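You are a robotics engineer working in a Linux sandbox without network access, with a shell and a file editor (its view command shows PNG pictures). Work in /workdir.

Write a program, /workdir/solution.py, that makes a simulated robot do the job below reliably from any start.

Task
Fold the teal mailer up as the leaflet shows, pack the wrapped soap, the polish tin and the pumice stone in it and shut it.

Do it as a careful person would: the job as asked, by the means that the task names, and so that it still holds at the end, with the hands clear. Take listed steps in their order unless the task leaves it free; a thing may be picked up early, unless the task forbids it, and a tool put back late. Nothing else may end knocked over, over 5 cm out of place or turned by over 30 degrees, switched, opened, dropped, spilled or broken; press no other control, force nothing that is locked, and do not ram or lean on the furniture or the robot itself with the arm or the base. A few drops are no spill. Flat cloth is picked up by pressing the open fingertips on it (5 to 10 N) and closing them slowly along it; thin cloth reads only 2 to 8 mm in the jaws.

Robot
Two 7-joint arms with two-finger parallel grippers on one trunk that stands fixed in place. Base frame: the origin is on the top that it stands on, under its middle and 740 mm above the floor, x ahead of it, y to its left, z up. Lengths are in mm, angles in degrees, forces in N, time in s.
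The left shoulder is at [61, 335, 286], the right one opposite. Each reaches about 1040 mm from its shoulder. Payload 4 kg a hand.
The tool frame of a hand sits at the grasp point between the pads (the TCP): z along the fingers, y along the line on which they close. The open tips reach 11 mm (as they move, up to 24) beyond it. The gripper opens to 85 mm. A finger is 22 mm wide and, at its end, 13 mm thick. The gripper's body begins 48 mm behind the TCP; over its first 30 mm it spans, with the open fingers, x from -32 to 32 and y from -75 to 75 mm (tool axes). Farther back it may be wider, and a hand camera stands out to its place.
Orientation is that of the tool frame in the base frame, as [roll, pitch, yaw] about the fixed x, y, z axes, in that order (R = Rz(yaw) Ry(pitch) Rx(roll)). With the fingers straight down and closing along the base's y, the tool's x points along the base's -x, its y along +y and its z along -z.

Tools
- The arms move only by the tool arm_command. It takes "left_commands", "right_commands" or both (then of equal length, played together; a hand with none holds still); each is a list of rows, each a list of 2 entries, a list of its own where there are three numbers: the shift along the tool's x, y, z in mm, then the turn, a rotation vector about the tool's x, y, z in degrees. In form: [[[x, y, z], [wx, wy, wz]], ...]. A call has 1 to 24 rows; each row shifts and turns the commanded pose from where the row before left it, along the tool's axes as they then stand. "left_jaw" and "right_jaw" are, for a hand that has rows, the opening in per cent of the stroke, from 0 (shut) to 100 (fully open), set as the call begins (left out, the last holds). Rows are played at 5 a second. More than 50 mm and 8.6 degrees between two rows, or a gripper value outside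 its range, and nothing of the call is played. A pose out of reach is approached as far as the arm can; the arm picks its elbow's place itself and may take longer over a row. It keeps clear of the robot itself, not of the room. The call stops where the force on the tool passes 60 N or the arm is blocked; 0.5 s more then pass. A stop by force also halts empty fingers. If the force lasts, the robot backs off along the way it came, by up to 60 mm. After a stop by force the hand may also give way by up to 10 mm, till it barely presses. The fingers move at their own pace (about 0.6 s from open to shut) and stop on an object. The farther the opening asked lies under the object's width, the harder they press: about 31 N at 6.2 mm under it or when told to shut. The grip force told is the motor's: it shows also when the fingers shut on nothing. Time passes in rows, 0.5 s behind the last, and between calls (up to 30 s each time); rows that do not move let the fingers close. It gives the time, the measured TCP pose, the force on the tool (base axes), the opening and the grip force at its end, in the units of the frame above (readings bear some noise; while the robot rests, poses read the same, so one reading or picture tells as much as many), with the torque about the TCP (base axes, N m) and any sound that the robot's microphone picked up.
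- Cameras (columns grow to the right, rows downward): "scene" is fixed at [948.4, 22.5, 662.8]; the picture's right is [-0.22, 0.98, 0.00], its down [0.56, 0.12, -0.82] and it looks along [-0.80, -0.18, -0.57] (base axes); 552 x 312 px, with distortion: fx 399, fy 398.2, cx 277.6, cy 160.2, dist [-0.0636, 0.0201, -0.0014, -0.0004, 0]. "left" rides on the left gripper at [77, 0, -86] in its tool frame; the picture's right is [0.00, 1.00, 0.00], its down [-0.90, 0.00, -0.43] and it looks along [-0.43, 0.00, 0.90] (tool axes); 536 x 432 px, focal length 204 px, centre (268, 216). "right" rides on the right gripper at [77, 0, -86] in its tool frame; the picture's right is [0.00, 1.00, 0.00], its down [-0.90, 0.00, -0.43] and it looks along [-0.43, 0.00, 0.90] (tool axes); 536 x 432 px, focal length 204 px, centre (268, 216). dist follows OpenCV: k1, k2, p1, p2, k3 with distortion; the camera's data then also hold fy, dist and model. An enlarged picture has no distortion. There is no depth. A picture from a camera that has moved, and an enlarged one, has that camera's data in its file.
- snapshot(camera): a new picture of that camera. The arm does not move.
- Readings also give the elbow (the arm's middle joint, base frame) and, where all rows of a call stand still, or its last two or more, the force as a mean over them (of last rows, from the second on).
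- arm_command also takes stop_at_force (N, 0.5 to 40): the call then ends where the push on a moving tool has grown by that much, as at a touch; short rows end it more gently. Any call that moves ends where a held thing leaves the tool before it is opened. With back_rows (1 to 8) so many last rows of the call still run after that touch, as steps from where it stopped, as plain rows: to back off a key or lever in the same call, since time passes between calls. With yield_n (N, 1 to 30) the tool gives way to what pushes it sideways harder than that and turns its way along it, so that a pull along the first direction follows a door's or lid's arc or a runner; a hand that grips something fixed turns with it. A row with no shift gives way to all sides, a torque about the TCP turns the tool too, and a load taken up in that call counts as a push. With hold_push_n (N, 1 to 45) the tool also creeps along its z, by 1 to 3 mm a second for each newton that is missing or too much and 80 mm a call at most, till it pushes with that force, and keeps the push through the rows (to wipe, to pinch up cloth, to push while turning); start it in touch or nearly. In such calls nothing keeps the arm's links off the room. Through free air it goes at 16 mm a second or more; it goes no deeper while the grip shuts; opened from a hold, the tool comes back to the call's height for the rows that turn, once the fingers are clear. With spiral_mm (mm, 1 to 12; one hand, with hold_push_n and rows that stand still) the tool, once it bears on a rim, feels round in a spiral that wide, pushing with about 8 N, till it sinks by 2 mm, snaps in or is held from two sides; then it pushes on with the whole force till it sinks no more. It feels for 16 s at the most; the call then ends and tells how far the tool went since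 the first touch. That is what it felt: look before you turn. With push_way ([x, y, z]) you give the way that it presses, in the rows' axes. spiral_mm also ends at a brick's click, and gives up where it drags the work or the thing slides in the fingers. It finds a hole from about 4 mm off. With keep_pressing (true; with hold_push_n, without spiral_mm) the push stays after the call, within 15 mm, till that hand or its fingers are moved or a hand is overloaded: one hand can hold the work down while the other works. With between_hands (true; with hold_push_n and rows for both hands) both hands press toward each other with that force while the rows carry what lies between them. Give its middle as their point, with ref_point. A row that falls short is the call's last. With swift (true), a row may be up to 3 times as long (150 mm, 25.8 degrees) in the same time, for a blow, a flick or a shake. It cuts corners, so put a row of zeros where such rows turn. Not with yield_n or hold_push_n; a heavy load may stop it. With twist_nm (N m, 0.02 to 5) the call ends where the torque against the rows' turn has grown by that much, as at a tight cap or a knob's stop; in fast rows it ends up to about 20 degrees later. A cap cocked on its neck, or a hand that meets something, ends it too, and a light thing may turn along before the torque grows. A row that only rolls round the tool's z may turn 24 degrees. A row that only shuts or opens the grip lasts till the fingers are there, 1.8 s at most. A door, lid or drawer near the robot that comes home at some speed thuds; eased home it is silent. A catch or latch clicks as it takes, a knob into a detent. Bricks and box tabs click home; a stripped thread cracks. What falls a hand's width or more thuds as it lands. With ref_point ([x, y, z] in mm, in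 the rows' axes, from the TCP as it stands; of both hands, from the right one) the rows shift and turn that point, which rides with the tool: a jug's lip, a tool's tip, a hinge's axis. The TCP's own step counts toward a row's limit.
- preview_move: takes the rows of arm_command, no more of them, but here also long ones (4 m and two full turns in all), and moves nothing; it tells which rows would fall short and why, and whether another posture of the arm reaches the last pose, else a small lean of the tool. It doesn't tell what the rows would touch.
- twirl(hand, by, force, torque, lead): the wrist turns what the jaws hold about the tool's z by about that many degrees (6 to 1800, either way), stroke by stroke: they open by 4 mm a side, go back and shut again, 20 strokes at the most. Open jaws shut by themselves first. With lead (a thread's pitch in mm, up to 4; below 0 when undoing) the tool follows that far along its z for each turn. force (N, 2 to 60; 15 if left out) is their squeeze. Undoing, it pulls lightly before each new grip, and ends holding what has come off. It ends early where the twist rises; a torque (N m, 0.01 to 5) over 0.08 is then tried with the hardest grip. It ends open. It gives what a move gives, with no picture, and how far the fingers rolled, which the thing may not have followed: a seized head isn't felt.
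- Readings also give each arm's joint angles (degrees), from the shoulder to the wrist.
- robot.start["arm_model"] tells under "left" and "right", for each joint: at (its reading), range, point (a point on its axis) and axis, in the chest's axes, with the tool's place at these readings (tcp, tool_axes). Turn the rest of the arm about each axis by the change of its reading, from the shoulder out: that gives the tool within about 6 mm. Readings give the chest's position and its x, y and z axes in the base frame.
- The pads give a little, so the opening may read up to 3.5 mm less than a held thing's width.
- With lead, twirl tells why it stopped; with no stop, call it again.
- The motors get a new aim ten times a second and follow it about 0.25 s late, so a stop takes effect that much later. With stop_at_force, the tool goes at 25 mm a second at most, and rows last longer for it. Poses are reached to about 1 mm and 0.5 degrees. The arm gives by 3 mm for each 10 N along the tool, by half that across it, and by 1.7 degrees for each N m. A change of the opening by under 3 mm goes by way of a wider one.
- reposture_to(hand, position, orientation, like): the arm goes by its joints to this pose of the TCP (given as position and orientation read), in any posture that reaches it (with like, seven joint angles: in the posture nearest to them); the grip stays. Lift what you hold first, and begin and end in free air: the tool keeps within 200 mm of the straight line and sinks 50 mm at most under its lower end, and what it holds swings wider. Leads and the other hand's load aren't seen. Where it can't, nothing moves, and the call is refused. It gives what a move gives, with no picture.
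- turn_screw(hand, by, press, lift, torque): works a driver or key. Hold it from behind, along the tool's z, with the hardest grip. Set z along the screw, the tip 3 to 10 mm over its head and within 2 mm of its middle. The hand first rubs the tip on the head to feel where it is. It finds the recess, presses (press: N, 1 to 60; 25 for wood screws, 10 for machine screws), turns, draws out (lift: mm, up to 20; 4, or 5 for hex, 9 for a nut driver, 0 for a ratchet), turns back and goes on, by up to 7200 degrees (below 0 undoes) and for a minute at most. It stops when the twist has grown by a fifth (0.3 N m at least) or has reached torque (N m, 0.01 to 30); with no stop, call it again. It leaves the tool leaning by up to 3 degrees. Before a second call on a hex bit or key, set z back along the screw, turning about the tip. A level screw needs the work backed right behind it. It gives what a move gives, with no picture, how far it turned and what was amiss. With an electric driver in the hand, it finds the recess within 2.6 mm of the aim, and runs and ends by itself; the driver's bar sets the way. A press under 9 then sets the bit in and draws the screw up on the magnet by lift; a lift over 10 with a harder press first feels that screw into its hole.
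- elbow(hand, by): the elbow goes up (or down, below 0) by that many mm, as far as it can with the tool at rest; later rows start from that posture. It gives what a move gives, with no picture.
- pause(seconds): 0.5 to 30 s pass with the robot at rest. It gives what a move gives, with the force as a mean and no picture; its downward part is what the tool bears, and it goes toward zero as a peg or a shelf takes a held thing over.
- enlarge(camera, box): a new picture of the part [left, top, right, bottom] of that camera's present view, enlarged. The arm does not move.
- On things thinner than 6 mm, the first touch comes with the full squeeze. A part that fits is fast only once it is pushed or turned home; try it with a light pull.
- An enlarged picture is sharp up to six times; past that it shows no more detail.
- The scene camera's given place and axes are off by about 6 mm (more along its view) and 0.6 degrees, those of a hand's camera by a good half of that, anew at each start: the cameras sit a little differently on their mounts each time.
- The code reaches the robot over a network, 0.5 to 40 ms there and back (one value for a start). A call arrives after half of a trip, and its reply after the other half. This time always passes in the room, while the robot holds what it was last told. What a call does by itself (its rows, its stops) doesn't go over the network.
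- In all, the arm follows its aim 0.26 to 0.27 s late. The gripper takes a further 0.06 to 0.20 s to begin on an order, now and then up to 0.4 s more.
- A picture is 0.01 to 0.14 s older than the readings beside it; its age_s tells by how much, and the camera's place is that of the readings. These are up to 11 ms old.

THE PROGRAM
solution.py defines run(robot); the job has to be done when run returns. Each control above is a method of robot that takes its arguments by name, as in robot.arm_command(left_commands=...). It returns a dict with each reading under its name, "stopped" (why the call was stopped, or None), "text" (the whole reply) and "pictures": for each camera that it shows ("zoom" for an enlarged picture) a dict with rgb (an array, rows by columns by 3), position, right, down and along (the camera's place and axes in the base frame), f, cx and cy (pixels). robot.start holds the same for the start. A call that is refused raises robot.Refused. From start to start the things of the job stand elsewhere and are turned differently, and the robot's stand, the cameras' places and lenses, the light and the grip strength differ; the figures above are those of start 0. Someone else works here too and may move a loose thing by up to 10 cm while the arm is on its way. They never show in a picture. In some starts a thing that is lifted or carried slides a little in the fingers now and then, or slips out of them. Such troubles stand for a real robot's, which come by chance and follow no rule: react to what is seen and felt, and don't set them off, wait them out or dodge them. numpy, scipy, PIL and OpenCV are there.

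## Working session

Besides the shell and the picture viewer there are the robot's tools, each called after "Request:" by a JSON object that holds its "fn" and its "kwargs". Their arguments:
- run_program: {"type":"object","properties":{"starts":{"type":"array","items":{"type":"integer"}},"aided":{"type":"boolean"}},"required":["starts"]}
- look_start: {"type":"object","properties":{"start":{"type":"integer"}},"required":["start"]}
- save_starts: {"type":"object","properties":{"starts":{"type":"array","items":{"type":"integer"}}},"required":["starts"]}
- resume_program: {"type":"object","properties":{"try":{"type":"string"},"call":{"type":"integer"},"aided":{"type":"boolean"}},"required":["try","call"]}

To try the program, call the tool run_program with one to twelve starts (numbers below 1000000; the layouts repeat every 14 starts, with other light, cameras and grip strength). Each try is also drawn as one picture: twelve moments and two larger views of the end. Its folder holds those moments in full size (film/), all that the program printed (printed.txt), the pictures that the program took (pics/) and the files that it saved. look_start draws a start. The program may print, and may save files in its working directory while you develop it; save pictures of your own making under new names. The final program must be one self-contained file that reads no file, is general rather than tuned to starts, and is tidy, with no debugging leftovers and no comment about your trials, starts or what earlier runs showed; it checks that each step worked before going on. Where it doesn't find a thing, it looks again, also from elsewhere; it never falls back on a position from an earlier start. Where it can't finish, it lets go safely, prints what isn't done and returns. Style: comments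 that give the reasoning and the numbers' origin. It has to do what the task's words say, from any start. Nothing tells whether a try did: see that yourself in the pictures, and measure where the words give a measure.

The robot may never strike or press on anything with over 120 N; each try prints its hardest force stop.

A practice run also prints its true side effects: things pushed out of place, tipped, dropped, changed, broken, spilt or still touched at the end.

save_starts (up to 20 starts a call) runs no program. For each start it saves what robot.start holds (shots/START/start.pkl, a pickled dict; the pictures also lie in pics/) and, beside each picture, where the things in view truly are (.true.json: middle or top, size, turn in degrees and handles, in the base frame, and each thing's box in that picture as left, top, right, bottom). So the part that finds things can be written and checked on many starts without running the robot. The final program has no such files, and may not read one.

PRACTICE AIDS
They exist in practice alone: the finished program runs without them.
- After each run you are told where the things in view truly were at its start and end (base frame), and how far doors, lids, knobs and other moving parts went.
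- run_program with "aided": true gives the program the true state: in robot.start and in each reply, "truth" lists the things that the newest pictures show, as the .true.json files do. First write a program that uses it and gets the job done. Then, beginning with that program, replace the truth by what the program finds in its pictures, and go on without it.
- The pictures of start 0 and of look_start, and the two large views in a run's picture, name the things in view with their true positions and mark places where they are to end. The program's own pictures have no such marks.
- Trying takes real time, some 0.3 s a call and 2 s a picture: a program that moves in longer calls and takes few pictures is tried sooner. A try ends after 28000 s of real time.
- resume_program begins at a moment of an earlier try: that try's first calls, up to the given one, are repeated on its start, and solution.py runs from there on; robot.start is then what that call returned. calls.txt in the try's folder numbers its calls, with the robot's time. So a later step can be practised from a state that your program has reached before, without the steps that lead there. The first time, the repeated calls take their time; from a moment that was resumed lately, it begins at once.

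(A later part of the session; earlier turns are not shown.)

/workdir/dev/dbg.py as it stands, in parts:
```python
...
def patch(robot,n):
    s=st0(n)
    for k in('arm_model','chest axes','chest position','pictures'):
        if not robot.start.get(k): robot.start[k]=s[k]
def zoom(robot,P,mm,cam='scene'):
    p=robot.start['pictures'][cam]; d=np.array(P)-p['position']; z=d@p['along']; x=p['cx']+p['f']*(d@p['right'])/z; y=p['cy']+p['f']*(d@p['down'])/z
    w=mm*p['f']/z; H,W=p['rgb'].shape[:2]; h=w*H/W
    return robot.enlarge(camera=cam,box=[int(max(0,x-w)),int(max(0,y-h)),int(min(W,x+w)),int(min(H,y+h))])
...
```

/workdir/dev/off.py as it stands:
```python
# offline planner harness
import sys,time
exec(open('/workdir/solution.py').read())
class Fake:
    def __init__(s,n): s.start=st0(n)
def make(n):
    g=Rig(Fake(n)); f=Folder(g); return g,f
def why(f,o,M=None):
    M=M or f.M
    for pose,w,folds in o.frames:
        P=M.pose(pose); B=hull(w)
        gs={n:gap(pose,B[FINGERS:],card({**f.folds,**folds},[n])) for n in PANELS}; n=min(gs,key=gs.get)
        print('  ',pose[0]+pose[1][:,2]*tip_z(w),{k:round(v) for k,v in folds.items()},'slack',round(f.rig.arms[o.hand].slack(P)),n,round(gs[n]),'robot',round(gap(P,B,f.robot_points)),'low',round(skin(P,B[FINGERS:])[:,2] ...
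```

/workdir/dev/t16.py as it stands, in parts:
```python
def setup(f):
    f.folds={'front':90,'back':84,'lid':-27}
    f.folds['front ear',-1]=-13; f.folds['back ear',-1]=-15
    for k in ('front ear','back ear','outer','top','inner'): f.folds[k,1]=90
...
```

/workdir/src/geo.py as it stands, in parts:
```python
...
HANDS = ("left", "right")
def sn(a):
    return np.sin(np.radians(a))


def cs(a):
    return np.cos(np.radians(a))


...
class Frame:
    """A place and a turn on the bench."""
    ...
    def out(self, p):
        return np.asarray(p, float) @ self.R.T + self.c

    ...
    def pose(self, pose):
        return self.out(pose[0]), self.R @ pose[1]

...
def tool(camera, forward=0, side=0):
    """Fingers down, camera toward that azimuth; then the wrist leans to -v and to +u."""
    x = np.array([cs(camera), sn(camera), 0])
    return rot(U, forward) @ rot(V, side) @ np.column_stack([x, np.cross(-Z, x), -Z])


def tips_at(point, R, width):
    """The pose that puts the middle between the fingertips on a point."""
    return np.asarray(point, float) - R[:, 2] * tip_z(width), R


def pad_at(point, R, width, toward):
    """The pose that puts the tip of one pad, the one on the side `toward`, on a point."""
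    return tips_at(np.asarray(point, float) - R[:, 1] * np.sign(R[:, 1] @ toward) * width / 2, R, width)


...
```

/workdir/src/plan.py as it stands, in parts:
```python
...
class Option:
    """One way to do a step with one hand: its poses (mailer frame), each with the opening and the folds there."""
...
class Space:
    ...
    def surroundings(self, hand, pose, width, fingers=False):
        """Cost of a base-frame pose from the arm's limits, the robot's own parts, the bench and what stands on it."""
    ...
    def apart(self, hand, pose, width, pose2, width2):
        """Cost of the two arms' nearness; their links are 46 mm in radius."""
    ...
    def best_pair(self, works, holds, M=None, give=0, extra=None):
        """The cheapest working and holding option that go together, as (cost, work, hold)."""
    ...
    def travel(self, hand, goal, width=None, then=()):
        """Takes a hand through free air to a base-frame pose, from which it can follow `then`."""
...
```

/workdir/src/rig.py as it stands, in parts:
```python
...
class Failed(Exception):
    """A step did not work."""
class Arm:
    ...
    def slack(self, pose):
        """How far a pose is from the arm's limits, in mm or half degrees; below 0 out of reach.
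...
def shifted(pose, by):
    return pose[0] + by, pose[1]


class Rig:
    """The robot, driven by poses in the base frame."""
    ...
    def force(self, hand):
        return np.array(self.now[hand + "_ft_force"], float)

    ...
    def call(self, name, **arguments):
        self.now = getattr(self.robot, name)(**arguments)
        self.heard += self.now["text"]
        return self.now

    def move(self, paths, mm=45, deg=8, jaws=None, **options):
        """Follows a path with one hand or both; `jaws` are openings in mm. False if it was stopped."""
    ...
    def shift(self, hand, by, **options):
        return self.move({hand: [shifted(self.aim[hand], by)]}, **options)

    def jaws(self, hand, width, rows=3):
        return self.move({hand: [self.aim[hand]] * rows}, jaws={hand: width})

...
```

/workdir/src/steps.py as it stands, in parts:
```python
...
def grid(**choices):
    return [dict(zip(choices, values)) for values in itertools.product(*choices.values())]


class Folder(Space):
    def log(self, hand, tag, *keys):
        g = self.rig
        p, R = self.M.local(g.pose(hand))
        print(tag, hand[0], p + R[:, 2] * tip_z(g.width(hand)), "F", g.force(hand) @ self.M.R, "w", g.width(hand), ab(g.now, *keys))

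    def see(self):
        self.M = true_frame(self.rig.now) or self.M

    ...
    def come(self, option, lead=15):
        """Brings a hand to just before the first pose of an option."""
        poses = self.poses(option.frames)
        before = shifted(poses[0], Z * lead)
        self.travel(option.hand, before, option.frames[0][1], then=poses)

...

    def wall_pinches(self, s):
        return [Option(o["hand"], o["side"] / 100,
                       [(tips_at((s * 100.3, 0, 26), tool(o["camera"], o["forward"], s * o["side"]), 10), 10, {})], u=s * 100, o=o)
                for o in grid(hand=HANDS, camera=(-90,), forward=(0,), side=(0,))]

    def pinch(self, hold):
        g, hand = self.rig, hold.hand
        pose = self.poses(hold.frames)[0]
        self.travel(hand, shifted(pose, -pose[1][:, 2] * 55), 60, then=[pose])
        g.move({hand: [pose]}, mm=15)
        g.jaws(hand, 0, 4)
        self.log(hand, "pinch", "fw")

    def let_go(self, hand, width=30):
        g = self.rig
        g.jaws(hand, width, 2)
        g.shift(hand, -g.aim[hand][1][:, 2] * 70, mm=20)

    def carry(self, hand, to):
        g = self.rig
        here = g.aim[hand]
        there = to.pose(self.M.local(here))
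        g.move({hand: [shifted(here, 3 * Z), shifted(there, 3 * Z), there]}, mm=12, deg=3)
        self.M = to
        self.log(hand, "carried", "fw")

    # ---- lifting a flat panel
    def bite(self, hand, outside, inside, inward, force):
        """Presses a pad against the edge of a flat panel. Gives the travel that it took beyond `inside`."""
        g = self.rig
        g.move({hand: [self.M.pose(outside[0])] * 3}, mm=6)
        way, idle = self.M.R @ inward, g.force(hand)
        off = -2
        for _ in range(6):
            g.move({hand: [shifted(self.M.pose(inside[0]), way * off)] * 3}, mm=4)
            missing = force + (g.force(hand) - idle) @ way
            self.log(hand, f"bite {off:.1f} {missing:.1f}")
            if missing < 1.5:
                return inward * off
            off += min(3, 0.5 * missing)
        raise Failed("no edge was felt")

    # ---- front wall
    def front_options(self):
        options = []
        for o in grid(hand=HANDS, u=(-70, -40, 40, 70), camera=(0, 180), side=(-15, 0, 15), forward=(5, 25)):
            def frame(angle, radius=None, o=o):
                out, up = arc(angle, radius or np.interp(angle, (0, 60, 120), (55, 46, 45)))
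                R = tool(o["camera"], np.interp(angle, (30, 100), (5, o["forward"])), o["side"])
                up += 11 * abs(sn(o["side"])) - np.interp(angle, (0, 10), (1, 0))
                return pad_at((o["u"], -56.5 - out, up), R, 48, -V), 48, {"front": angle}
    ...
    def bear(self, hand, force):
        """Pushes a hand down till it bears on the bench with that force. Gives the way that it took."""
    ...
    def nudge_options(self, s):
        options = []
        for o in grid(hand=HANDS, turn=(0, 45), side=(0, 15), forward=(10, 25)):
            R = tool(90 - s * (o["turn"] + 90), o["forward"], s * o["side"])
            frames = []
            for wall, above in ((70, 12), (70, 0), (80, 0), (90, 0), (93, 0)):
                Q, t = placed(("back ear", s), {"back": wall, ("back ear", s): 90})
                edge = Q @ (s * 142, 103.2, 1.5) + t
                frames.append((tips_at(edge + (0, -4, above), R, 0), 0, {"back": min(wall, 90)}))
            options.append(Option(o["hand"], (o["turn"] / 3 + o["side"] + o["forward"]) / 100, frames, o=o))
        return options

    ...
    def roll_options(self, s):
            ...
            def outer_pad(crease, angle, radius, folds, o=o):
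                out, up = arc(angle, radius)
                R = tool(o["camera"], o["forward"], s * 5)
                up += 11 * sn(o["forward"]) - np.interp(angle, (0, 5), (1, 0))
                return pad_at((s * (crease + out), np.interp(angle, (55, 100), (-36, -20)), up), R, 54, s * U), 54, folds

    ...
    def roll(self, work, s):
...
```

```bash
cd /workdir && python3 - <<'E'
s=open('src/steps.py').read()
a=s.index("    def bite(self"); b=s.index("    # ---- front wall")
s=s[:a]+'''    def bite(self, hand, outside, inside, inward, force):
        """Presses a pad against the edge of a flat panel. Gives the shift that this took from `inside`."""
        g, way = self.rig, self.M.R @ inward
        g.move({hand: [self.M.pose(outside[0])] * 4}, mm=6)
        self.log(hand, "outside")
        up, off = np.clip((g.force(hand)[2] - 3) / 3, -1, 3), 1
        for _ in range(6):
            g.move({hand: [shifted(self.M.pose(inside[0]), way * off + Z * up)] * 4}, mm=4)
            felt = g.force(hand)
            missing = force + 0.7 * max(0, felt[2]) + felt @ way
            self.log(hand, f"bite {off:.1f} {up:.1f} {missing:.1f}")
            if missing < 1.5:
                return inward * off + Z * up
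            off += min(3.5, 0.6 * missing)
            up += np.clip((felt[2] - 3) / 6, -0.5, 1)
        raise Failed("no edge was felt")

'''+s[b:]
s=s.replace("(-36, -20)), up)","(-28, -20)), up)")
open('src/steps.py','w').write(s)
E
cat runs/045_start3/printed.txt | head -32; cat runs/045_start3/calls.txt | tail -22
```

```text
carried r [-71.  -56.4  24.5] F [ 0.6  0.4 -0.5] w 2.7 M=[293.0, 51.0, 2.0],85.0,0 fw=89.7
0.1 {'hand': 'right', 'turn': 90, 'side': 0, 'ahead': 0, 'last': 15, 'forward': 0} {'hand': 'left', 'camera': -90, 'forward': 0, 'side': 0}
pinch l [99.5 -0.3 25.3] F [ 0.2 -0.3  0.9] w 9.6 M=[293.0, 50.0, 2.0],85.0,0 fw=89.7
bear l [100.    0.5  25.1] F [ 1.5  3.7 21.1] w 9.6 M=[294.0, 50.0, 2.0],85.0,0 fw=89.7
at r [-133.4  -92.5   23.1] F [-0.2  0.4 -0.1] w 0.1 M=[294.0, 50.0, 2.0],85.0,0 lfe=-12.6 bw=83.4
[47] r [-144.8  -50.2   24.4] F [-0.7 -4.4 -0.1] w 0.1 M=[290.0, 49.0, 2.0],83.0,0 lfe=20.7 fw=91.3 bw=83.4
[106] r [-111.1  -13.9   24.1] F [-1.  -0.2  0.4] w 0.1 M=[291.0, 50.0, 2.0],84.0,0 lfe=95.6 fw=91.3 bw=83.4
[166] r [-64.7 -33.1  25. ] F [-0.5  1.1  0.6] w 0.1 M=[293.0, 50.0, 2.0],84.0,0 lfe=169.1 fw=91.2 bw=83.4
held r [-64.5 -33.   25.1] F [ 0.5 -0.7 -0.1] w 0.1 M=[293.0, 50.0, 2.0],85.0,0 lfe=168.4
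80 r [-130.2  -25.    74.2] F [-0.2 -0.3  0.7] w 0.1 M=[294.0, 49.0, 2.0],85.0,0 lfe=94.5 bw=83.4
1.3398485543848973 {'hand': 'right', 'turn': 45, 'side': 30, 'ahead': 40, 'last': 15, 'forward': 10} {'hand': 'left', 'camera': -90, 'forward': 0, 'side': 0}
at r [-128.4  138.6   15.7] F [-0.6  0.   1. ] w 0.1 M=[294.0, 49.0, 2.0],85.0,0 lbe=-12.0 bw=83.5
[45] r [-149.4   50.6   17.3] F [-1.4 -0.  -0.2] w 0.1 M=[295.0, 49.0, 2.0],85.0,0 lbe=59.1 fw=91.2 bw=None
[106] r [-107.4   15.8   21.2] F [-1.1  0.   0.4] w 0.1 M=[295.0, 49.0, 2.0],85.0,0 lbe=99.5 fw=91.2 bw=None
[166] r [-64.   35.6  18.8] F [ 0.6 -1.  -0.3] w 0.1 M=[295.0, 49.0, 2.0],85.0,0 lbe=166.2 fw=91.2 bw=83.5
held r [-64.3  35.4  18.8] F [-0.6 -0.7 -0.1] w 0.1 M=[295.0, 49.0, 2.0],85.0,0 lbe=165.9
80 r [-130.7   25.    69.3] F [ 0.4  0.1 -0.5] w 0.1 M=[295.0, 49.0, 2.0],85.0,0 lbe=92.9 bw=None
0.15 {'hand': 'right', 'camera': -90, 'forward': 15, 'side': 15} {'hand': 'left', 'camera': -90, 'forward': 0, 'side': 0}
bite -2.0 2.7 r [-206.3  -39.6    5.3] F [-6.1 -0.1 10.4] w 56.6 M=[295.0, 49.0, 2.0],85.0,0 
bite -0.7 4.1 r [-205.4  -39.4    5.7] F [-4.6  0.3  7.3] w 56.1 M=[295.0, 49.0, 2.0],85.0,0 
bite 1.4 1.8 r [-203.8  -39.5    5.4] F [-6.9 -0.   8. ] w 56.7 M=[295.0, 49.0, 2.0],85.0,0 
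bite 2.3 0.8 r [-203.4  -39.6    5.4] F [-8.   0.3  7.1] w 57.1 M=[295.0, 49.0, 2.0],85.0,0 
50 r [-177.9  -39.6   52.4] F [-0.1  0.7 -0.4] w 54.9 M=[295.0, 50.0, 2.0],85.0,0 low=0.5 lwt=-0.5 liw=-0.5 lfe=94.4 lbe=92.8
[6] r [-210.8  -39.1   11.5] F [-0.7 -0.6 -0.6] w 54.9 M=[295.0, 50.0, 2.0],85.0,0 low=0.5 lwt=-0.5 liw=-0.5 lfe=94.4 lbe=92.8
[30] r [-185.5  -38.9   29.5] F [-0.1 -0.  -0.6] w 54.9 M=[295.0, 50.0, 2.0],85.0,0 low=0.5 lwt=-0.5 liw=-0.5 lfe=94.4 lbe=92.8
[15, 45] r [-159.9  -39.1   62.3] F [0.1 0.6 0.4] w 54.9 M=[295.0, 50.0, 2.0],85.0,0 low=0.5 lwt=-0.5 liw=-0.5 lfe=94.4 lbe=92.8
[45, 45] r [-115.2  -34.6   96.1] F [0.2 0.4 0.1] w 54.9 M=[295.0, 49.0, 2.0],85.0,0 low=0.5 lwt=-0.5 liw=None lfe=94.4 lbe=92.8
[60, 45] r [-87.  -28.  103.2] F [-0.2  0.3  0.4] w 54.9 M=[295.0, 49.0, 2.0],85.0,0 low=0.5 lwt=-0.5 liw=None lfe=94.4 lbe=92.8
[75, 45] r [-60.  -22.7 102. ] F [-0.2  0.4 -0.3] w 54.9 M=[295.0, 49.0, 2.0],85.0,0 low=0.5 lwt=None liw=None lfe=94.4 lbe=92.8
Traceback (most recent call last):
181 347.2 s arm_command
182 348.4 s arm_command
183 351.9 s arm_command
184 355.2 s arm_command
185 357.4 s arm_command
186 359.9 s pause
187 362.2 s arm_command
188 363.5 s preview_move
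189 364.8 s arm_command
190 365.5 s arm_command
191 367.1 s arm_command
192 368.6 s arm_command
193 369.7 s arm_command
194 370.9 s arm_command
195 372.0 s arm_command
196 375.6 s arm_command
197 377.3 s arm_command
198 379.9 s arm_command
199 381.8 s arm_command
200 384.4 s arm_command
201 385.9 s arm_command
202 387.6 s arm_command
```

```bash
cd /workdir && cat > dev/t17.py <<'E'
def setup(f):
    f.folds={'front':90,'back':84,'lid':-27}
    f.folds['front ear',-1]=93; f.folds['back ear',-1]=93
    for k in ('front ear','back ear','outer','top','inner'): f.folds[k,1]=90
def run(robot):
    patch(robot,3); g=Rig(robot); f=Folder(g); f.M=Frame(295,49,85); setup(f)
    s=-1
    h=[o for o in f.wall_pinches(1) if o.hand=='left'][0]
    c,w,h=f.best_pair(f.roll_options(s),[h],give=5); print(c,w.o,h.o)
    f.roll(w,s)
    g.jaws(w.hand,40); g.shift(w.hand,Z*80); f.log(w.hand,'end','low','lwt','liw','bw','fw','l'); zoom(robot,f.M.out((0,0,30)),200)
E
./mk dev/t17.py
```

```text
built
```

Request:
{"fn": "resume_program", "kwargs": {"try": "runs/045_start3", "call": 187, "aided": true}}

```text
start 3: the program ran to its end; ended at 418 s after 36 calls; force stops 0; side effects: set box right side is still touched; set box right inner is still touched; picture: runs/046_start3/film.png
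truly, at the start (base frame, mm): teal mailer middle [266.0, -64.0, 2.0], turned 79.0 degrees; wrapped soap middle [292.0, 239.0, 9.0], turned -12.0 degrees; teal mailer inside top [263.0, -63.0, 3.0], turned 79.0 degrees; polish tin middle [206.0, 323.0, 9.0], turned -16.0 degrees; pumice stone middle [157.0, 201.0, 9.0], turned 19.0 degrees; teal mailer right front ear middle [375.0, 42.0, 2.0], turned to -0.0 degrees (shut 90.0, open 0.0); teal mailer front wall middle [352.0, -81.0, 2.0], turned to -0.0 degrees (shut 90.0, open 0.0); teal mailer right outer wall middle [292.0, 67.0, 2.0], turned to 0.0 degrees (shut 90.0, open 0.0); teal mailer right wall top middle [299.0, 100.0, 2.0], turned to 0.0 degrees (shut 90.0, open 0.0); teal mailer right inner wall middle [306.0, 133.0, 2.0], turned to 0.0 degrees (shut 90.0, open 0.0); teal mailer right back ear middle [207.0, 75.0, 2.0], turned to 0.0 degrees (shut 90.0, open 0.0); teal mailer back wall middle [181.0, -47.0, 2.0], turned to -0.0 degrees (shut 90.0, open 0.0); teal mailer left front ear middle [326.0, -203.0, 2.0], turned to -0.0 degrees (shut 90.0, open 0.0); terminal cap middle [295.0, 395.0, 13.0], turned 90.0 degrees; teal mailer left outer wall middle [240.0, -196.0, 2.0], turned to -0.0 degrees (shut 90.0, open 0.0); terminal cap middle [295.0, 450.0, 13.0], turned 90.0 degrees
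truly, at the end (base frame, mm): teal mailer middle [295.0, 49.0, 2.0], turned 85.0 degrees; wrapped soap middle [292.0, 239.0, 9.0], turned -12.0 degrees; teal mailer inside top [291.0, 50.0, 3.0], turned 85.0 degrees; polish tin middle [206.0, 323.0, 9.0], turned -16.0 degrees; pumice stone middle [157.0, 201.0, 9.0], turned 19.0 degrees; teal mailer right inner wall middle [303.0, 146.0, 34.0], turned to 99.1 degrees (shut 90.0, open 0.0); teal mailer right outer wall middle [304.0, 152.0, 32.0], turned to 90.0 degrees (shut 90.0, open 0.0); teal mailer right wall top middle [304.0, 149.0, 63.0], turned to 81.3 degrees (shut 90.0, open 0.0); teal mailer right front ear middle [335.0, 146.0, 30.0], turned to 89.6 degrees (shut 90.0, open 0.0); teal mailer left wall top middle [287.0, -51.0, 63.0], turned to 80.2 degrees (shut 90.0, open 0.0); teal mailer left inner wall middle [287.0, -47.0, 34.0], turned to 99.0 degrees (shut 90.0, open 0.0); teal mailer left outer wall middle [286.0, -54.0, 32.0], turned to 89.6 degrees (shut 90.0, open 0.0); teal mailer left back ear middle [252.0, -48.0, 33.0], turned to 89.5 degrees (shut 90.0, open 0.0); teal mailer left lid wing middle [191.0, -57.0, 108.0], turned to 0.1 degrees (shut 90.0, open 0.0); teal mailer right lid wing middle [210.0, 171.0, 108.0], turned to 1.1 degrees (shut 90.0, open 0.0); teal mailer front wall middle [351.0, 44.0, 32.0], turned to 91.0 degrees (shut 90.0, open 0.0)
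truly, parts that move: teal mailer right front ear turns from 90 (shut) to 0 (open) degrees: -0 at the start, -0 to 89.8 on the way, 89.6 at the end; teal mailer front wall turns from 90 (shut) to 0 (open) degrees: -0 at the start, -0 to 91.3 on the way, 91 at the end; teal mailer right outer wall turns from 90 (shut) to 0 (open) degrees: 0 at the start, 0 to 90.3 on the way, 90 at the end; teal mailer right wall top turns from 90 (shut) to 0 (open) degrees: 0 at the start, 0 to 81.3 on the way, 81.3 at the end; teal mailer right inner wall turns from 90 (shut) to 0 (open) degrees: 0 at the start, 0 to 99.4 on the way, 99.1 at the end; teal mailer right back ear turns from 90 (shut) to 0 (open) degrees: 0 at the start, 0 to 89.9 on the way, 89.6 at the end; teal mailer back wall turns from 90 (shut) to 0 (open) degrees: -0 at the start, -0 to 83.6 on the way, 83.6 at the end; teal mailer left front ear turns from 90 (shut) to 0 (open) degrees: -0 at the start, -12.6 to 169.1 on the way, 89.5 at the end
8.   -30.5   66.4] F [ 0.5 -0.2  0.4] w 54.9 M=[295.0, 51.0, 2.0],85.0,0 low=39.5 lwt=1.4 liw=19.7 lfe=94.3 lbe=92.5
behind r [-244.1   -1.8   34.4] F [-0.4 -0.  -0.1] w 54.9 M=[295.0, 51.0, 2.0],85.0,0 low=39.5 lwt=1.4 liw=19.7 lfe=None lbe=None
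[50, 3, 25] r [-198.    -2.3   76.9] F [-0.7  0.   0.2] w 54.6 M=[295.0, 51.0, 2.0],85.0,0 low=51.2 lwt=1.4 liw=19.7 lfe=94.3 lbe=None bw=83.5
[72, 5, 25] r [-155.4   -0.5   85.3] F [-1.1  0.1  0.9] w 54.6 M=[295.0, 51.0, 2.0],85.0,0 low=73.7 lwt=2.5 liw=21.0 lfe=94.3 lbe=92.5 bw=None
[90, 10, 25] r [-125.9   -0.9   74.6] F [-1.2  1.   1.9] w 54.6 M=[295.0, 51.0, 2.0],85.0,0 low=90.5 lwt=6.9 liw=27.2 lfe=94.3 lbe=92.5 bw=None
[90, 30, 25] r [-113.4   -1.3   69.9] F [-1.6 -0.   1.6] w 55.7 M=[295.0, 51.0, 2.0],85.0,0 low=90.6 lwt=13.0 liw=36.6 lfe=95.3 lbe=92.5 bw=None
[90, 50, 25] r [-100.8   -1.4   65.5] F [-2.6 -2.1  3.9] w 57.0 M=[295.0, 51.0, 2.0],85.0,0 low=90.6 lwt=23.9 liw=39.8 lfe=95.8 lbe=92.5 bw=None
[90, 67, 25] r [-88.8  -1.4  56.8] F [-1.4 -0.9  4.3] w 57.4 M=[295.0, 51.0, 2.0],85.0,0 low=90.6 lwt=43.7 liw=39.9 lfe=95.8 lbe=92.5 bw=None
[90, 90, 10] r [-80.9  -4.4  49.8] F [-0.7 -0.6  2.9] w 57.5 M=[295.0, 51.0, 2.0],85.0,0 low=90.6 lwt=62.0 liw=38.5 lfe=95.8 lbe=92.5 bw=None
[90, 90, 20] r [-80.2  -3.2  42.2] F [ 0.2 -0.5  2.3] w 56.4 M=[295.0, 51.0, 2.0],85.0,0 low=90.5 lwt=79.9 liw=35.4 lfe=95.4 lbe=92.5 bw=None
[90, 90, 30] r [-78.8  -2.2  35.7] F [ 0.8 -1.2  1.8] w 55.0 M=[295.0, 51.0, 2.0],85.0,0 low=86.7 lwt=82.4 liw=40.1 lfe=94.3 lbe=88.9 bw=None
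jaws 40 r [-85.9  -2.4  32.5] F [2.5 0.1 0.8] w 40.3 M=[295.0, 50.0, 2.0],85.0,0 low=87.4 lwt=80.0 liw=57.4 lfe=94.3 lbe=89.0 bw=None
jaws 26 r [-91.8  -2.6  29. ] F [2.2 0.9 0.9] w 27.0 M=[295.0, 50.0, 2.0],85.0,0 low=89.2 lwt=88.1 liw=66.0 lfe=93.6 lbe=89.3 bw=None
tilt r [-98.3  -3.1  29.6] F [2.6 0.5 0.9] w 23.2 M=[295.0, 49.0, 2.0],85.0,0 low=88.9 lwt=86.9 liw=78.2 lfe=89.5 lbe=89.4 bw=83.6
rolled r [-99.5  -2.7  30.8] F [ 1.1 -0.5  3.5] w 9.2 M=[295.0, 49.0, 2.0],85.0,0 low=90.2 lwt=63.6 liw=116.2 lfe=89.7 lbe=89.8 bw=83.6
bear 20 r [-99.5  -2.8  30.7] F [-1.2  2.  17.4] w 9.2 M=[295.0, 49.0, 2.0],85.0,0 low=90.2 lwt=63.8 liw=115.9 lfe=89.7 lbe=89.8 bw=83.6
bear 26 r [-99.5  -2.9  28.8] F [-2.1  2.7 24.6] w 9.8 M=[295.0, 49.0, 2.0],85.0,0 low=89.7 lwt=81.2 liw=99.1 lfe=89.5 lbe=89.5 bw=83.6
['heard: click, click']
end r [-100.    -1.4  102.5] F [ 0.2 -0.2  0.1] w 39.3 M=[295.0, 49.0, 2.0],85.0,0 low=89.6 lwt=80.2 liw=99.0 bw=83.6 fw=91.0 l=None
```

```bash
cd /workdir && head -16 runs/046_start3/printed.txt | cut -c1-170; ls runs/046_start3/pics; tail -3 runs/046_start3/calls.txt; grep -l -i leaflet runs/*/solution.py | head; ls runs/00[1-6]*/pics | head -60
```

```text
0.15 {'hand': 'right', 'camera': -90, 'forward': 15, 'side': 15} {'hand': 'left', 'camera': -90, 'forward': 0, 'side': 0}
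outside r [-213.7  -30.8    5.6] F [-0.1  1.4  7.8] w 55.3 M=[295.0, 49.0, 2.0],85.0,0 
bite 1.0 1.6 3.1 r [-203.8  -31.9    5.4] F [-9.2 -1.2  4.7] w 56.7 M=[295.0, 49.0, 2.0],85.0,0 
bite 2.8 1.9 2.4 r [-203.4  -31.9    5.5] F [-10.1  -1.1   5.1] w 57.3 M=[295.0, 50.0, 2.0],85.0,0 
bite 4.3 2.2 0.2 r [-202.1  -32.     5.8] F [-10.7  -0.9   2.6] w 57.3 M=[295.0, 51.0, 2.0],85.0,0 
50 r [-178.8  -32.1   55.1] F [-4.5 -1.6  1.9] w 55.2 M=[295.0, 51.0, 2.0],85.0,0 low=0.1 lwt=14.8 liw=36.4 lfe=94.3 lbe=None
[6] r [-210.7  -31.4   11.2] F [-0.8 -0.8  0.3] w 54.9 M=[295.0, 51.0, 2.0],85.0,0 low=0.1 lwt=-0.6 liw=13.0 lfe=94.3 lbe=None
[30] r [-185.8  -31.    30.2] F [-3.5 -0.2  2.6] w 55.7 M=[295.0, 52.0, 2.0],85.0,0 low=-0.0 lwt=9.6 liw=32.6 lfe=94.3 lbe=92.5
[15, 45] r [-160.9  -32.3   61.5] F [-0.7  0.5 -0.4] w 54.7 M=[296.0, 52.0, 2.0],86.0,0 low=14.6 lwt=13.5 liw=39.7 lfe=94.3 lbe=92.5
[45, 45] r [-115.8  -29.9   96. ] F [-1.   0.1  1.1] w 55.2 M=[295.0, 51.0, 2.0],85.0,0 low=45.1 lwt=12.6 liw=39.9 lfe=94.3 lbe=92.5
[60, 45] r [-88.6 -27.1 103.2] F [-0.4 -0.3  1.7] w 54.9 M=[295.0, 51.0, 2.0],85.0,0 low=64.9 lwt=10.3 liw=35.8 lfe=94.3 lbe=92.5
[75, 45] r [-59.7 -23.2 102.7] F [-0.1 -0.3  1.2] w 54.9 M=[295.0, 51.0, 2.0],85.0,0 low=86.0 lwt=7.4 liw=29.9 lfe=94.3 lbe=92.5
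[18, 45] r [-158.   -30.5   66.4] F [ 0.5 -0.2  0.4] w 54.9 M=[295.0, 51.0, 2.0],85.0,0 low=39.5 lwt=1.4 liw=19.7 lfe=94.3 lbe=92.5
behind r [-244.1   -1.8   34.4] F [-0.4 -0.  -0.1] w 54.9 M=[295.0, 51.0, 2.0],85.0,0 low=39.5 lwt=1.4 liw=19.7 lfe=None lbe=None
[50, 3, 25] r [-198.    -2.3   76.9] F [-0.7  0.   0.2] w 54.6 M=[295.0, 51.0, 2.0],85.0,0 low=51.2 lwt=1.4 liw=19.7 lfe=94.3 lbe=None bw=83.5
[72, 5, 25] r [-155.4   -0.5   85.3] F [-1.1  0.1  0.9] w 54.6 M=[295.0, 51.0, 2.0],85.0,0 low=73.7 lwt=2.5 liw=21.0 lfe=94.3 lbe=92.5 bw=None
276_zoom.json
276_zoom.png
221 417.3 s arm_command
222 418.4 s arm_command
223 418.4 s enlarge
runs/002_start1/pics:
000_left.json
000_left.png
000_right.json
000_right.png
000_scene.json
000_scene.png

runs/003_start2/pics:
000_left.json
000_left.png
000_right.json
000_right.png
000_scene.json
000_scene.png
001_zoom.json
001_zoom.png
002_zoom.json
002_zoom.png

runs/004_start2/pics:
000_left.json
000_left.png
000_right.json
000_right.png
000_scene.json
000_scene.png
001_zoom.json
001_zoom.png
002_zoom.json
002_zoom.png
003_zoom.json
003_zoom.png
004_zoom.json
004_zoom.png
005_zoom.json
005_zoom.png
006_zoom.json
006_zoom.png
007_zoom.json
007_zoom.png

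runs/005_start3/pics:
000_left.json
000_left.png
000_right.json
000_right.png
000_scene.json
000_scene.png
002_right.json
002_right.png
003_zoom.json
003_zoom.png
004_zoom.json
004_zoom.png
005_zoom.json
005_zoom.png
006_zoom.json
006_zoom.png
007_zoom.json
```

View /workdir/runs/046_start3/pics/276_zoom.png

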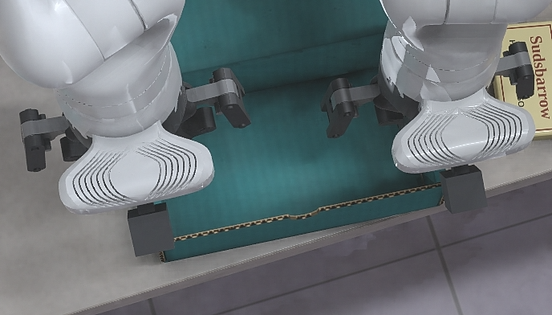

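View /workdir/runs/003_start2/pics/001_zoom.png

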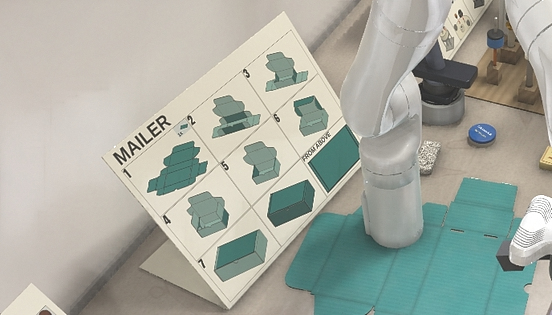

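```bash
cd /workdir && cat > dev/t18.py <<'E'
def setup(f):
    f.folds={'front':90,'back':84,'lid':-28}
    for s in (1,-1):
        for k in ('front ear','back ear','outer','top','inner'): f.folds[k,s]=90
def P(s,u,v,z=106,fw=0,side=0): return pad_at((s*(u+3),v,z),tool(-90,fw,s*side),85,-s*U)
path=[(135,140),(135,100),(135,75),(135,60),(132,45),(128,32),(112,32),(100,38),(88,48),(72,55),(58,65),(50,80),(47,92),(47,102)]
def run(robot):
    patch(robot,3); g=Rig(robot); f=Folder(g); f.M=Frame(295,49,85); setup(f)
    s=-1; h='right'; keys=['llw','l','bw','t']
    poses=[f.M.pose(P(s,*p,fw=8)) for p in path]
    f.travel(h,shifted(poses[0],Z*60),85,then=poses)
    for p,q in zip(path,poses):
        g.move({h:[q]},mm=10); f.log(h,str(p),*keys)
    g.call('pause',seconds=4); f.log(h,'held',*keys)
    for p in [(60,60,115),(90,40,130),(110,40,190)]:
        g.move({h:[f.M.pose(P(s,*p,fw=8))]},mm=15); f.log(h,str(p),*keys)
    zoom(robot,f.M.out((0,60,90)),200)
E
./mk dev/t18.py && cat > /tmp/o.py <<'E'
exec(open('dev/off.py').read()); g,f=make(3); setup(f); f.M=Frame(295,49,85); s=-1
hold=f.M.pose(f.wall_pinches(1)[0].frames[0][0])
for p in path:
    q=f.M.pose(P(s,*p,fw=8)); print(p,round(g.arms['right'].slack(q)),f.surroundings('right',q,85),f.apart('right',q,85,hold,10))
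E
python3 /tmp/o.py
```

```text
built
(135, 140) 21 0.09795679401247004 0.0
(135, 100) 38 0.0 0.0
(135, 75) 51 0.0 0.0
(135, 60) 60 0.0 0.0
(132, 45) 71 0.0 0.0
(128, 32) 81 0.0 0.0
(112, 32) 92 0.0 0.0
(100, 38) 97 0.0 0.0
(88, 48) 100 0.0 0.0
(72, 55) 108 0.0 0.0
(58, 65) 113 0.0 0.0
(50, 80) 111 0.0 0.0
(47, 92) 109 0.0 0.0
(47, 102) 107 0.0 0.0
```

Request:
{"fn": "resume_program", "kwargs": {"try": "runs/046_start3", "call": 222, "aided": true}}

```text
start 3: the program ran to its end; ended at 444 s after 21 calls; force stops 0; side effects: set box right side is still touched; set box right inner is still touched; picture: runs/047_start3/film.png
truly, at the start (base frame, mm): teal mailer middle [266.0, -64.0, 2.0], turned 79.0 degrees; wrapped soap middle [292.0, 239.0, 9.0], turned -12.0 degrees; teal mailer inside top [263.0, -63.0, 3.0], turned 79.0 degrees; polish tin middle [206.0, 323.0, 9.0], turned -16.0 degrees; pumice stone middle [157.0, 201.0, 9.0], turned 19.0 degrees; teal mailer right front ear middle [375.0, 42.0, 2.0], turned to -0.0 degrees (shut 90.0, open 0.0); teal mailer front wall middle [352.0, -81.0, 2.0], turned to -0.0 degrees (shut 90.0, open 0.0); teal mailer right outer wall middle [292.0, 67.0, 2.0], turned to 0.0 degrees (shut 90.0, open 0.0); teal mailer right wall top middle [299.0, 100.0, 2.0], turned to 0.0 degrees (shut 90.0, open 0.0); teal mailer right inner wall middle [306.0, 133.0, 2.0], turned to 0.0 degrees (shut 90.0, open 0.0); teal mailer right back ear middle [207.0, 75.0, 2.0], turned to 0.0 degrees (shut 90.0, open 0.0); teal mailer back wall middle [181.0, -47.0, 2.0], turned to -0.0 degrees (shut 90.0, open 0.0); teal mailer left front ear middle [326.0, -203.0, 2.0], turned to -0.0 degrees (shut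 90.0, open 0.0); terminal cap middle [295.0, 395.0, 13.0], turned 90.0 degrees; teal mailer left outer wall middle [240.0, -196.0, 2.0], turned to -0.0 degrees (shut 90.0, open 0.0); terminal cap middle [295.0, 450.0, 13.0], turned 90.0 degrees
truly, at the end (base frame, mm): teal mailer middle [294.0, 50.0, 2.0], turned 85.0 degrees; wrapped soap middle [292.0, 239.0, 9.0], turned -12.0 degrees; teal mailer inside top [290.0, 50.0, 4.0], turned 85.0 degrees; polish tin middle [206.0, 323.0, 9.0], turned -16.0 degrees; pumice stone middle [157.0, 201.0, 9.0], turned 19.0 degrees; teal mailer right inner wall middle [303.0, 146.0, 34.0], turned to 99.6 degrees (shut 90.0, open 0.0); teal mailer right outer wall middle [303.0, 153.0, 33.0], turned to 90.0 degrees (shut 90.0, open 0.0); teal mailer right wall top middle [302.0, 149.0, 64.0], turned to 80.8 degrees (shut 90.0, open 0.0); teal mailer right front ear middle [334.0, 147.0, 32.0], turned to 89.6 degrees (shut 90.0, open 0.0); teal mailer right back ear middle [268.0, 152.0, 34.0], turned to 89.6 degrees (shut 90.0, open 0.0); teal mailer left lid wing middle [218.0, -31.0, 122.0], turned to 101.9 degrees (shut 90.0, open 0.0); teal mailer right lid wing middle [216.0, 172.0, 112.0], turned to -0.2 degrees (shut 90.0, open 0.0); teal mailer front wall middle [350.0, 45.0, 33.0], turned to 90.9 degrees (shut 90.0, open 0.0); teal mailer back wall middle [234.0, 55.0, 32.0], turned to 83.2 degrees (shut 90.0, open 0.0); teal mailer lid middle [206.0, 58.0, 111.0], turned to -18.3 degrees (shut 90.0, open 0.0); teal mailer left wall top middle [284.0, -50.0, 64.0], turned to 79.6 degrees (shut 90.0, open 0.0)
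truly, parts that move: teal mailer right front ear turns from 90 (shut) to 0 (open) degrees: -0 at the start, -0 to 89.6 on the way, 89.6 at the end; teal mailer front wall turns from 90 (shut) to 0 (open) degrees: -0 at the start, -0 to 91.1 on the way, 90.9 at the end; teal mailer right outer wall turns from 90 (shut) to 0 (open) degrees: 0 at the start, 0 to 90.4 on the way, 90 at the end; teal mailer right wall top turns from 90 (shut) to 0 (open) degrees: 0 at the start, 0 to 81.3 on the way, 80.8 at the end; teal mailer right inner wall turns from 90 (shut) to 0 (open) degrees: 0 at the start, 0 to 99.6 on the way, 99.6 at the end; teal mailer right back ear turns from 90 (shut) to 0 (open) degrees: 0 at the start, 0 to 89.9 on the way, 89.6 at the end; teal mailer back wall turns from 90 (shut) to 0 (open) degrees: -0 at the start, -0 to 91.3 on the way, 83.2 at the end; teal mailer left front ear turns from 90 (shut) to 0 (open) degrees: -0 at the start, -0 to 95.8 on the way, 89.5 at the end
(135, 140) r [-179.9  139.5  106.2] F [-0.2  0.2  0.5] w 84.5 M=[295.0, 49.0, 2.0],85.0,0 llw=0.1 l=-28.7 bw=83.8 t=None
(135, 100) r [-179.4   98.2  110.6] F [-1.6  2.2  8.3] w 84.8 M=[297.0, 50.0, 2.0],86.0,0 llw=3.5 l=-20.6 bw=90.3 t=None
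(135, 75) r [-179.4   71.9  112.7] F [-0.1  2.2 12.9] w 86.5 M=[297.0, 50.0, 2.0],86.0,0 llw=7.8 l=-6.8 bw=91.3 t=None
(135, 60) r [-178.6   58.7  112. ] F [-1.5  5.2 15.2] w 86.5 M=[297.0, 50.0, 2.0],86.0,0 llw=14.2 l=None bw=91.3 t=None
(132, 45) r [-178.2   45.6  111.5] F [-6.   8.9 17.4] w 86.5 M=[302.0, 51.0, 2.0],88.0,0 llw=16.2 l=None bw=91.3 t=None
(128, 32) r [-176.4   34.7  111.4] F [-9.5  9.8 14.5] w 86.3 M=[306.0, 53.0, 2.0],91.0,0 llw=17.3 l=None bw=91.3 t=None
(112, 32) r [-158.8   29.6  112.1] F [-7.6  1.  15.1] w 85.2 M=[303.0, 55.0, 2.0],89.0,1 llw=61.4 l=None bw=91.3 t=None
(100, 38) r [-146.3   35.3  112.3] F [-5.3 -0.4 13.8] w 85.2 M=[298.0, 52.0, 3.0],87.0,1 llw=101.9 l=None bw=None t=None
(88, 48) r [-138.5   45.   111.8] F [-14.2  -1.5  14.5] w 84.8 M=[293.0, 53.0, 2.0],84.0,1 llw=122.0 l=None bw=None t=None
(72, 55) r [-118.6   54.3  106.3] F [-2.7 -1.3  0.1] w 85.6 M=[291.0, 51.0, 3.0],84.0,1 llw=143.3 l=None bw=None t=None
(58, 65) r [-104.    64.4  106.5] F [-1.   0.2  0.3] w 85.6 M=[291.0, 51.0, 3.0],84.0,1 llw=167.5 l=-25.4 bw=None t=None
(50, 80) r [-95.5  79.9 106.1] F [-1.5 -1.2  1.8] w 85.6 M=[291.0, 50.0, 3.0],83.0,1 llw=172.0 l=-30.0 bw=None t=None
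(47, 92) r [-92.6  91.3 106.4] F [-1.3 -1.8  0.4] w 85.0 M=[291.0, 50.0, 3.0],83.0,1 llw=172.0 l=-34.7 bw=None t=None
(47, 102) r [-92.4 100.4 106.4] F [-1.6 -3.7  1.3] w 85.0 M=[291.0, 50.0, 3.0],83.0,1 llw=172.0 l=-40.8 bw=83.3 t=None
held r [-92.2 100.9 105.9] F [-0.9 -1.4  2.1] w 85.0 M=[291.0, 50.0, 3.0],83.0,1 llw=172.0 l=-41.1 bw=83.2 t=None
(60, 60, 115) r [-105.1   58.6  115.2] F [-0.4  0.2  0.5] w 85.0 M=[293.0, 50.0, 2.0],84.0,1 llw=149.2 l=-21.1 bw=None t=None
(90, 40, 130) r [-134.3   39.2  129.5] F [ 0.5 -0.4  0.3] w 85.0 M=[294.0, 50.0, 2.0],85.0,1 llw=106.0 l=None bw=None t=None
(110, 40, 190) r [-154.3   38.8  190.4] F [-0.6  0.2  0.1] w 85.5 M=[294.0, 50.0, 2.0],85.0,1 llw=101.9 l=-18.3 bw=83.2 t=None
```

```bash
cd /workdir
python3 - <<'E'
s=open('src/steps.py').read()
a=s.index("    def wall_pinches"); b=s.index("    def pinch(self")
s=s[:a]+'''    def wall_pinches(self, s):
        return [Option(o["hand"], (o["forward"] - o["v"]) / 100,
                       [(tips_at((s * 100.3, o["v"], 26 + 11 * sn(o["forward"])), tool(-90, o["forward"]), 10), 10, {})], u=s * 100, o=o)
                for o in grid(hand=HANDS, v=(0, -20), forward=(0, 15))]

'''+s[b:]
s+='''
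    # ---- the lid and its flaps
    def wing_options(self, s):
        # (u, v, z) of the pushing fingertip, with the lid's and the wing's fold there
        path = [(135, 140, 120, -28, 0), (135, 100, 120, -10, 5), (135, 62, 120, 5, 20), (128, 36, 120, 5, 50), (108, 32, 120, -5, 80),
                (88, 44, 118, -15, 110), (70, 55, 112, -20, 140), (56, 68, 107, -25, 165), (50, 84, 106, -30, 170)]
        return [Option(o["hand"], o["forward"] / 20,
                       [(pad_at((s * (u + 3), v, z), tool(-90, o["forward"]), 85, -s * U), 85, {"lid": lid, ("wing", s): wing})
                        for u, v, z, lid, wing in path], o=o) for o in grid(hand=HANDS, forward=(0, 8))]

    def fold_wing(self, work, s):
        g, hand = self.rig, work.hand
        keys = ["lr"[s > 0] + "lw", "l", "bw"]
        self.come(work, 40)
        self.run(hand, work.frames, mm=10, keys=keys, parts=9)
        g.call("pause", seconds=1.5)
        self.run(hand, [(shifted(work.frames[i][0], Z * up), 0, i) for i, up in ((6, 4), (5, 12), (4, 60))], mm=16, keys=keys)
        self.folds.update({("wing", s): 98, "lid": -20})

    def on_tuck(self, slope, fold, radius, u, behind=0):
        """A point of the tuck, for a lid that stands so many degrees up from lying back."""
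        way = slope + fold
        return np.array([u, 60 + 109 * cs(slope) + radius * cs(way) + behind * sn(way), 62 + 109 * sn(slope) + radius * sn(way) - behind * cs(way)])

    def tuck_options(self):
        options = []
        for o in grid(hand=HANDS, u=(-30, 0, 30), camera=(0, 180), side=(-15, 0, 15)):
            def frame(slope, fold, width=3, o=o):
                R = tool(o["camera"], slope + fold - 90, o["side"])
                return tips_at(self.on_tuck(slope, fold, 24 + 11 * abs(sn(o["side"])), o["u"]), R, width), width, {"lid": slope - 84, "tuck": fold}
            over = shifted(frame(63, 27, 85)[0], 22 * V), 85, {}
            frames = [over] + [frame(*a) for a in ((63, 27), (50, 55), (38, 82), (28, 107))]
            options.append(Option(o["hand"], abs(o["side"]) / 50 + abs(o["u"]) / 200, frames, frame=frame, o=o))
        return options

    def fold_tuck(self, work):
        g, hand = self.rig, work.hand
        keys = ["l", "t", "tf", "bw"]
        self.come(work, 45)
        self.run(hand, work.frames[:1], mm=15, keys=keys)
        self.run(hand, work.frames[1:2] * 2, mm=8, keys=keys, jaws={hand: 0})
        self.run(hand, work.frames[2:], mm=8, deg=5, keys=keys, parts=3)
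        g.call("pause", seconds=2)
        self.run(hand, [work.frame(60, 55)], mm=10, deg=5, keys=keys)
        self.let_go(hand, 70)
        self.log(hand, "tuck", *keys)
        self.folds.update({"tuck": 58, "lid": -22})

    def rim_presses(self, s):
        options = []
        for o in grid(hand=HANDS, forward=(0, 15), side=(25,)):
            R = tool(90 - 90 * s, o["forward"], s * o["side"])
            options.append(Option(o["hand"], o["forward"] / 100, [(tips_at(np.array([s * 104, 0, 65]) + 3 * R[:, 0], R, 0), 0, {})], o=o))
        return options

    def shut_options(self):
        options = []
        for o in grid(hand=HANDS, u=(-30, 0, 30), camera=(0, 180), side=(-15, 0, 15)):
            def frame(slope, fold, lean, radius=30, o=o):
                R = tool(o["camera"], lean, o["side"])
                point = self.on_tuck(slope, fold, radius, o["u"], np.interp(slope + fold, (120, 200), (7, 1.5)))
                return pad_at(point + Z * 11 * abs(sn(o["side"])), R, 50, -V), 50, {"lid": slope - 88, "tuck": fold}

            def home(slope, lean, o=o):
                R = tool(o["camera"], lean, o["side"])
                point = o["u"], 57 + 70 * cs(slope) + 1.5 * sn(slope), 62 + 70 * sn(slope) - 1.5 * cs(slope) + 11 * abs(sn(o["side"]))
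                return pad_at(point, R, 62, V), 62, {"lid": slope - 90, "tuck": 95}
            behind = shifted(frame(60, 58, 0)[0], 25 * V), 50, {}
            frames = [behind] + [frame(*a) for a in ((60, 58, 0), (80, 75, 0), (95, 95, 0), (110, 108, 0), (130, 112, 0), (148, 112, 3), (157, 110, 12))]
            options.append(Option(o["hand"], abs(o["side"]) / 50 + abs(o["u"]) / 200, frames, homes=[home(165, 8), home(173, 4), home(180, 2)], o=o))
        return options

    def shut(self, work):
        g, hand = self.rig, work.hand
        keys = ["l", "t", "tf", "bw", "fw", "llw", "rlw"]
        self.come(work, 45)
        self.run(hand, work.frames, mm=7, keys=keys, parts=8)
        self.run(hand, work.homes, mm=5, keys=keys, parts=3, jaws={hand: 62})
        for force in (6, 12):
            self.bear(hand, force)
            self.log(hand, "bear", *keys)
        print([l for l in g.heard.split("\\n") if "heard" in l.lower()])
        for _ in range(4):
            g.shift(hand, Z * 15, mm=5)
            self.log(hand, "up", *keys)
'''
open('src/steps.py','w').write(s)
E
cat > dev/t19.py <<'E'
def setup(f):
    f.folds={'front':90,'back':84,'lid':-18,('wing',-1):102}
    for s in (1,-1):
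        for k in ('front ear','back ear','outer','top','inner'): f.folds[k,s]=90
def run(robot):
    patch(robot,3); g=Rig(robot); f=Folder(g); f.M=Frame(294,50,85); setup(f)
    T=Frame(294,-60,90)
    c,w,h=f.best_pair(f.wing_options(1),f.wall_pinches(-1),T,give=5); print(c,w.o,h.o)
    g.shift('left',Z*5); g.aim['left']=g.pose('left')
    f.pinch(h); f.let_go('left',50); f.carry('right',T); f.bear('right',20); f.see()
    f.fold_wing(w,1)
    c,w,h=f.best_pair(f.tuck_options(),[h],give=5); print(c,w.o,h.o)
    f.fold_tuck(w)
    zoom(robot,f.M.out((0,60,90)),200); g.call('pause',seconds=.5)
E
./mk dev/t19.py && cat > /tmp/o.py <<'E'
exec(open('dev/off.py').read()); g,f=make(3); setup(f); f.M=Frame(294,-60,90)
c,w,h=f.best_pair(f.wing_options(1),f.wall_pinches(-1),give=5); print(c,w.o,h.o)
f.folds['wing',1]=98
c,w,h=f.best_pair(f.tuck_options(),[h],give=5); print(c,w.o,h.o); why(f,w)
f.folds['tuck']=58
for M in (Frame(294,-60,90),Frame(294,50,90)):
    f.M=M
    c,w,h=f.best_pair(f.shut_options(),f.rim_presses(1)+f.rim_presses(-1),give=5); print(c,w and w.o,h and h.o)
    if w: why(f,w); why(f,h)
E
python3 /tmp/o.py; tail -3 runs/047_start3/calls.txt; python3 -c "
import json,glob
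for t in json.load(open(glob.glob('shots/3/pics/*scene*.true.json')[0])): print(t['name'])" | head -40
```

```text
built
0.5117414981345809 {'hand': 'left', 'forward': 0} {'hand': 'right', 'v': -20, 'forward': 15}
0.8153149360543787 {'hand': 'left', 'u': 0, 'camera': 180, 'side': 15} {'hand': 'right', 'v': -20, 'forward': 15}
   [  0.  131.5 186. ] {} slack 128 tuck 24 robot 50 low 225
   [  0.  109.5 186. ] {'lid': -21, 'tuck': 27} slack 137 tuck 11 robot 50 low 225
   [  0.  123.1 171.4] {'lid': -34, 'tuck': 55} slack 118 tuck 12 robot 50 low 201
   [  0.  132.5 152.4] {'lid': -46, 'tuck': 82} slack 104 tuck 13 robot 125 low 161
   [  0.  137.3 132.2] {'lid': -56, 'tuck': 107} slack 83 tuck 13 robot 126 low 117
0.15774702920329295 {'hand': 'right', 'u': -30, 'camera': 0, 'side': 0} {'hand': 'left', 'forward': 0, 'side': 25}
   [-30.  156.6 186.2] {} slack 84 tuck 33 robot 73 low 230
   [-30.  131.6 186.2] {'lid': -28, 'tuck': 58} slack 91 tuck 28 robot 50 low 230
   [-30.   78.7 186.2] {'lid': -8, 'tuck': 75} slack 110 tuck 36 robot 50 low 230
   [-30.   45.6 167.5] {'lid': 7, 'tuck': 95} slack 114 lid 40 robot 50 low 212
   [-30.   23.2 147.1] {'lid': 22, 'tuck': 108} slack 115 tuck 25 robot 50 low 191
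   [-30.   -0.5 119.7] {'lid': 42, 'tuck': 112} slack 116 lid 21 robot 50 low 164
   [-30.  -14.2  91.8] {'lid': 60, 'tuck': 112} slack 115 lid 12 robot 50 low 133
   [-30.  -18.9  79.9] {'lid': 69, 'tuck': 110} slack 106 tuck 13 robot 50 low 111
   [106.7   0.   63.7] {} slack 27 ('wing', 1) 27 robot 50 low 97
0.20712166268109622 {'hand': 'left', 'u': 30, 'camera': 180, 'side': 0} {'hand': 'right', 'forward': 0, 'side': 25}
   [ 30.  156.6 186.2] {} slack 91 tuck 33 robot 69 low 230
   [ 30.  131.6 186.2] {'lid': -28, 'tuck': 58} slack 98 tuck 28 robot 50 low 230
   [ 30.   78.7 186.2] {'lid': -8, 'tuck': 75} slack 113 tuck 36 robot 50 low 230
   [ 30.   45.6 167.5] {'lid': 7, 'tuck': 95} slack 120 lid 40 robot 50 low 212
   [ 30.   23.2 147.1] {'lid': 22, 'tuck': 108} slack 121 tuck 25 robot 50 low 191
   [ 30.   -0.5 119.7] {'lid': 42, 'tuck': 112} slack 122 lid 21 robot 50 low 164
   [ 30.  -14.2  91.8] {'lid': 60, 'tuck': 112} slack 116 lid 12 robot 50 low 133
   [ 30.  -18.9  79.9] {'lid': 69, 'tuck': 110} slack 107 tuck 13 robot 50 low 111
   [-106.7    0.    63.7] {} slack 23 ('wing', -1) 29 robot 50 low 97
241 442.6 s arm_command
242 444.1 s arm_command
243 444.1 s enlargeTraceback (most recent call last):
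  File "<string>", line 3, in <module>
    for t in json.load(open(glob.glob('shots/3/pics/*scene*.true.json')[0])): print(t['name'])
                                                                                    ~^^^^^^^^
TypeError: string indices must be integers, not 'str'
```

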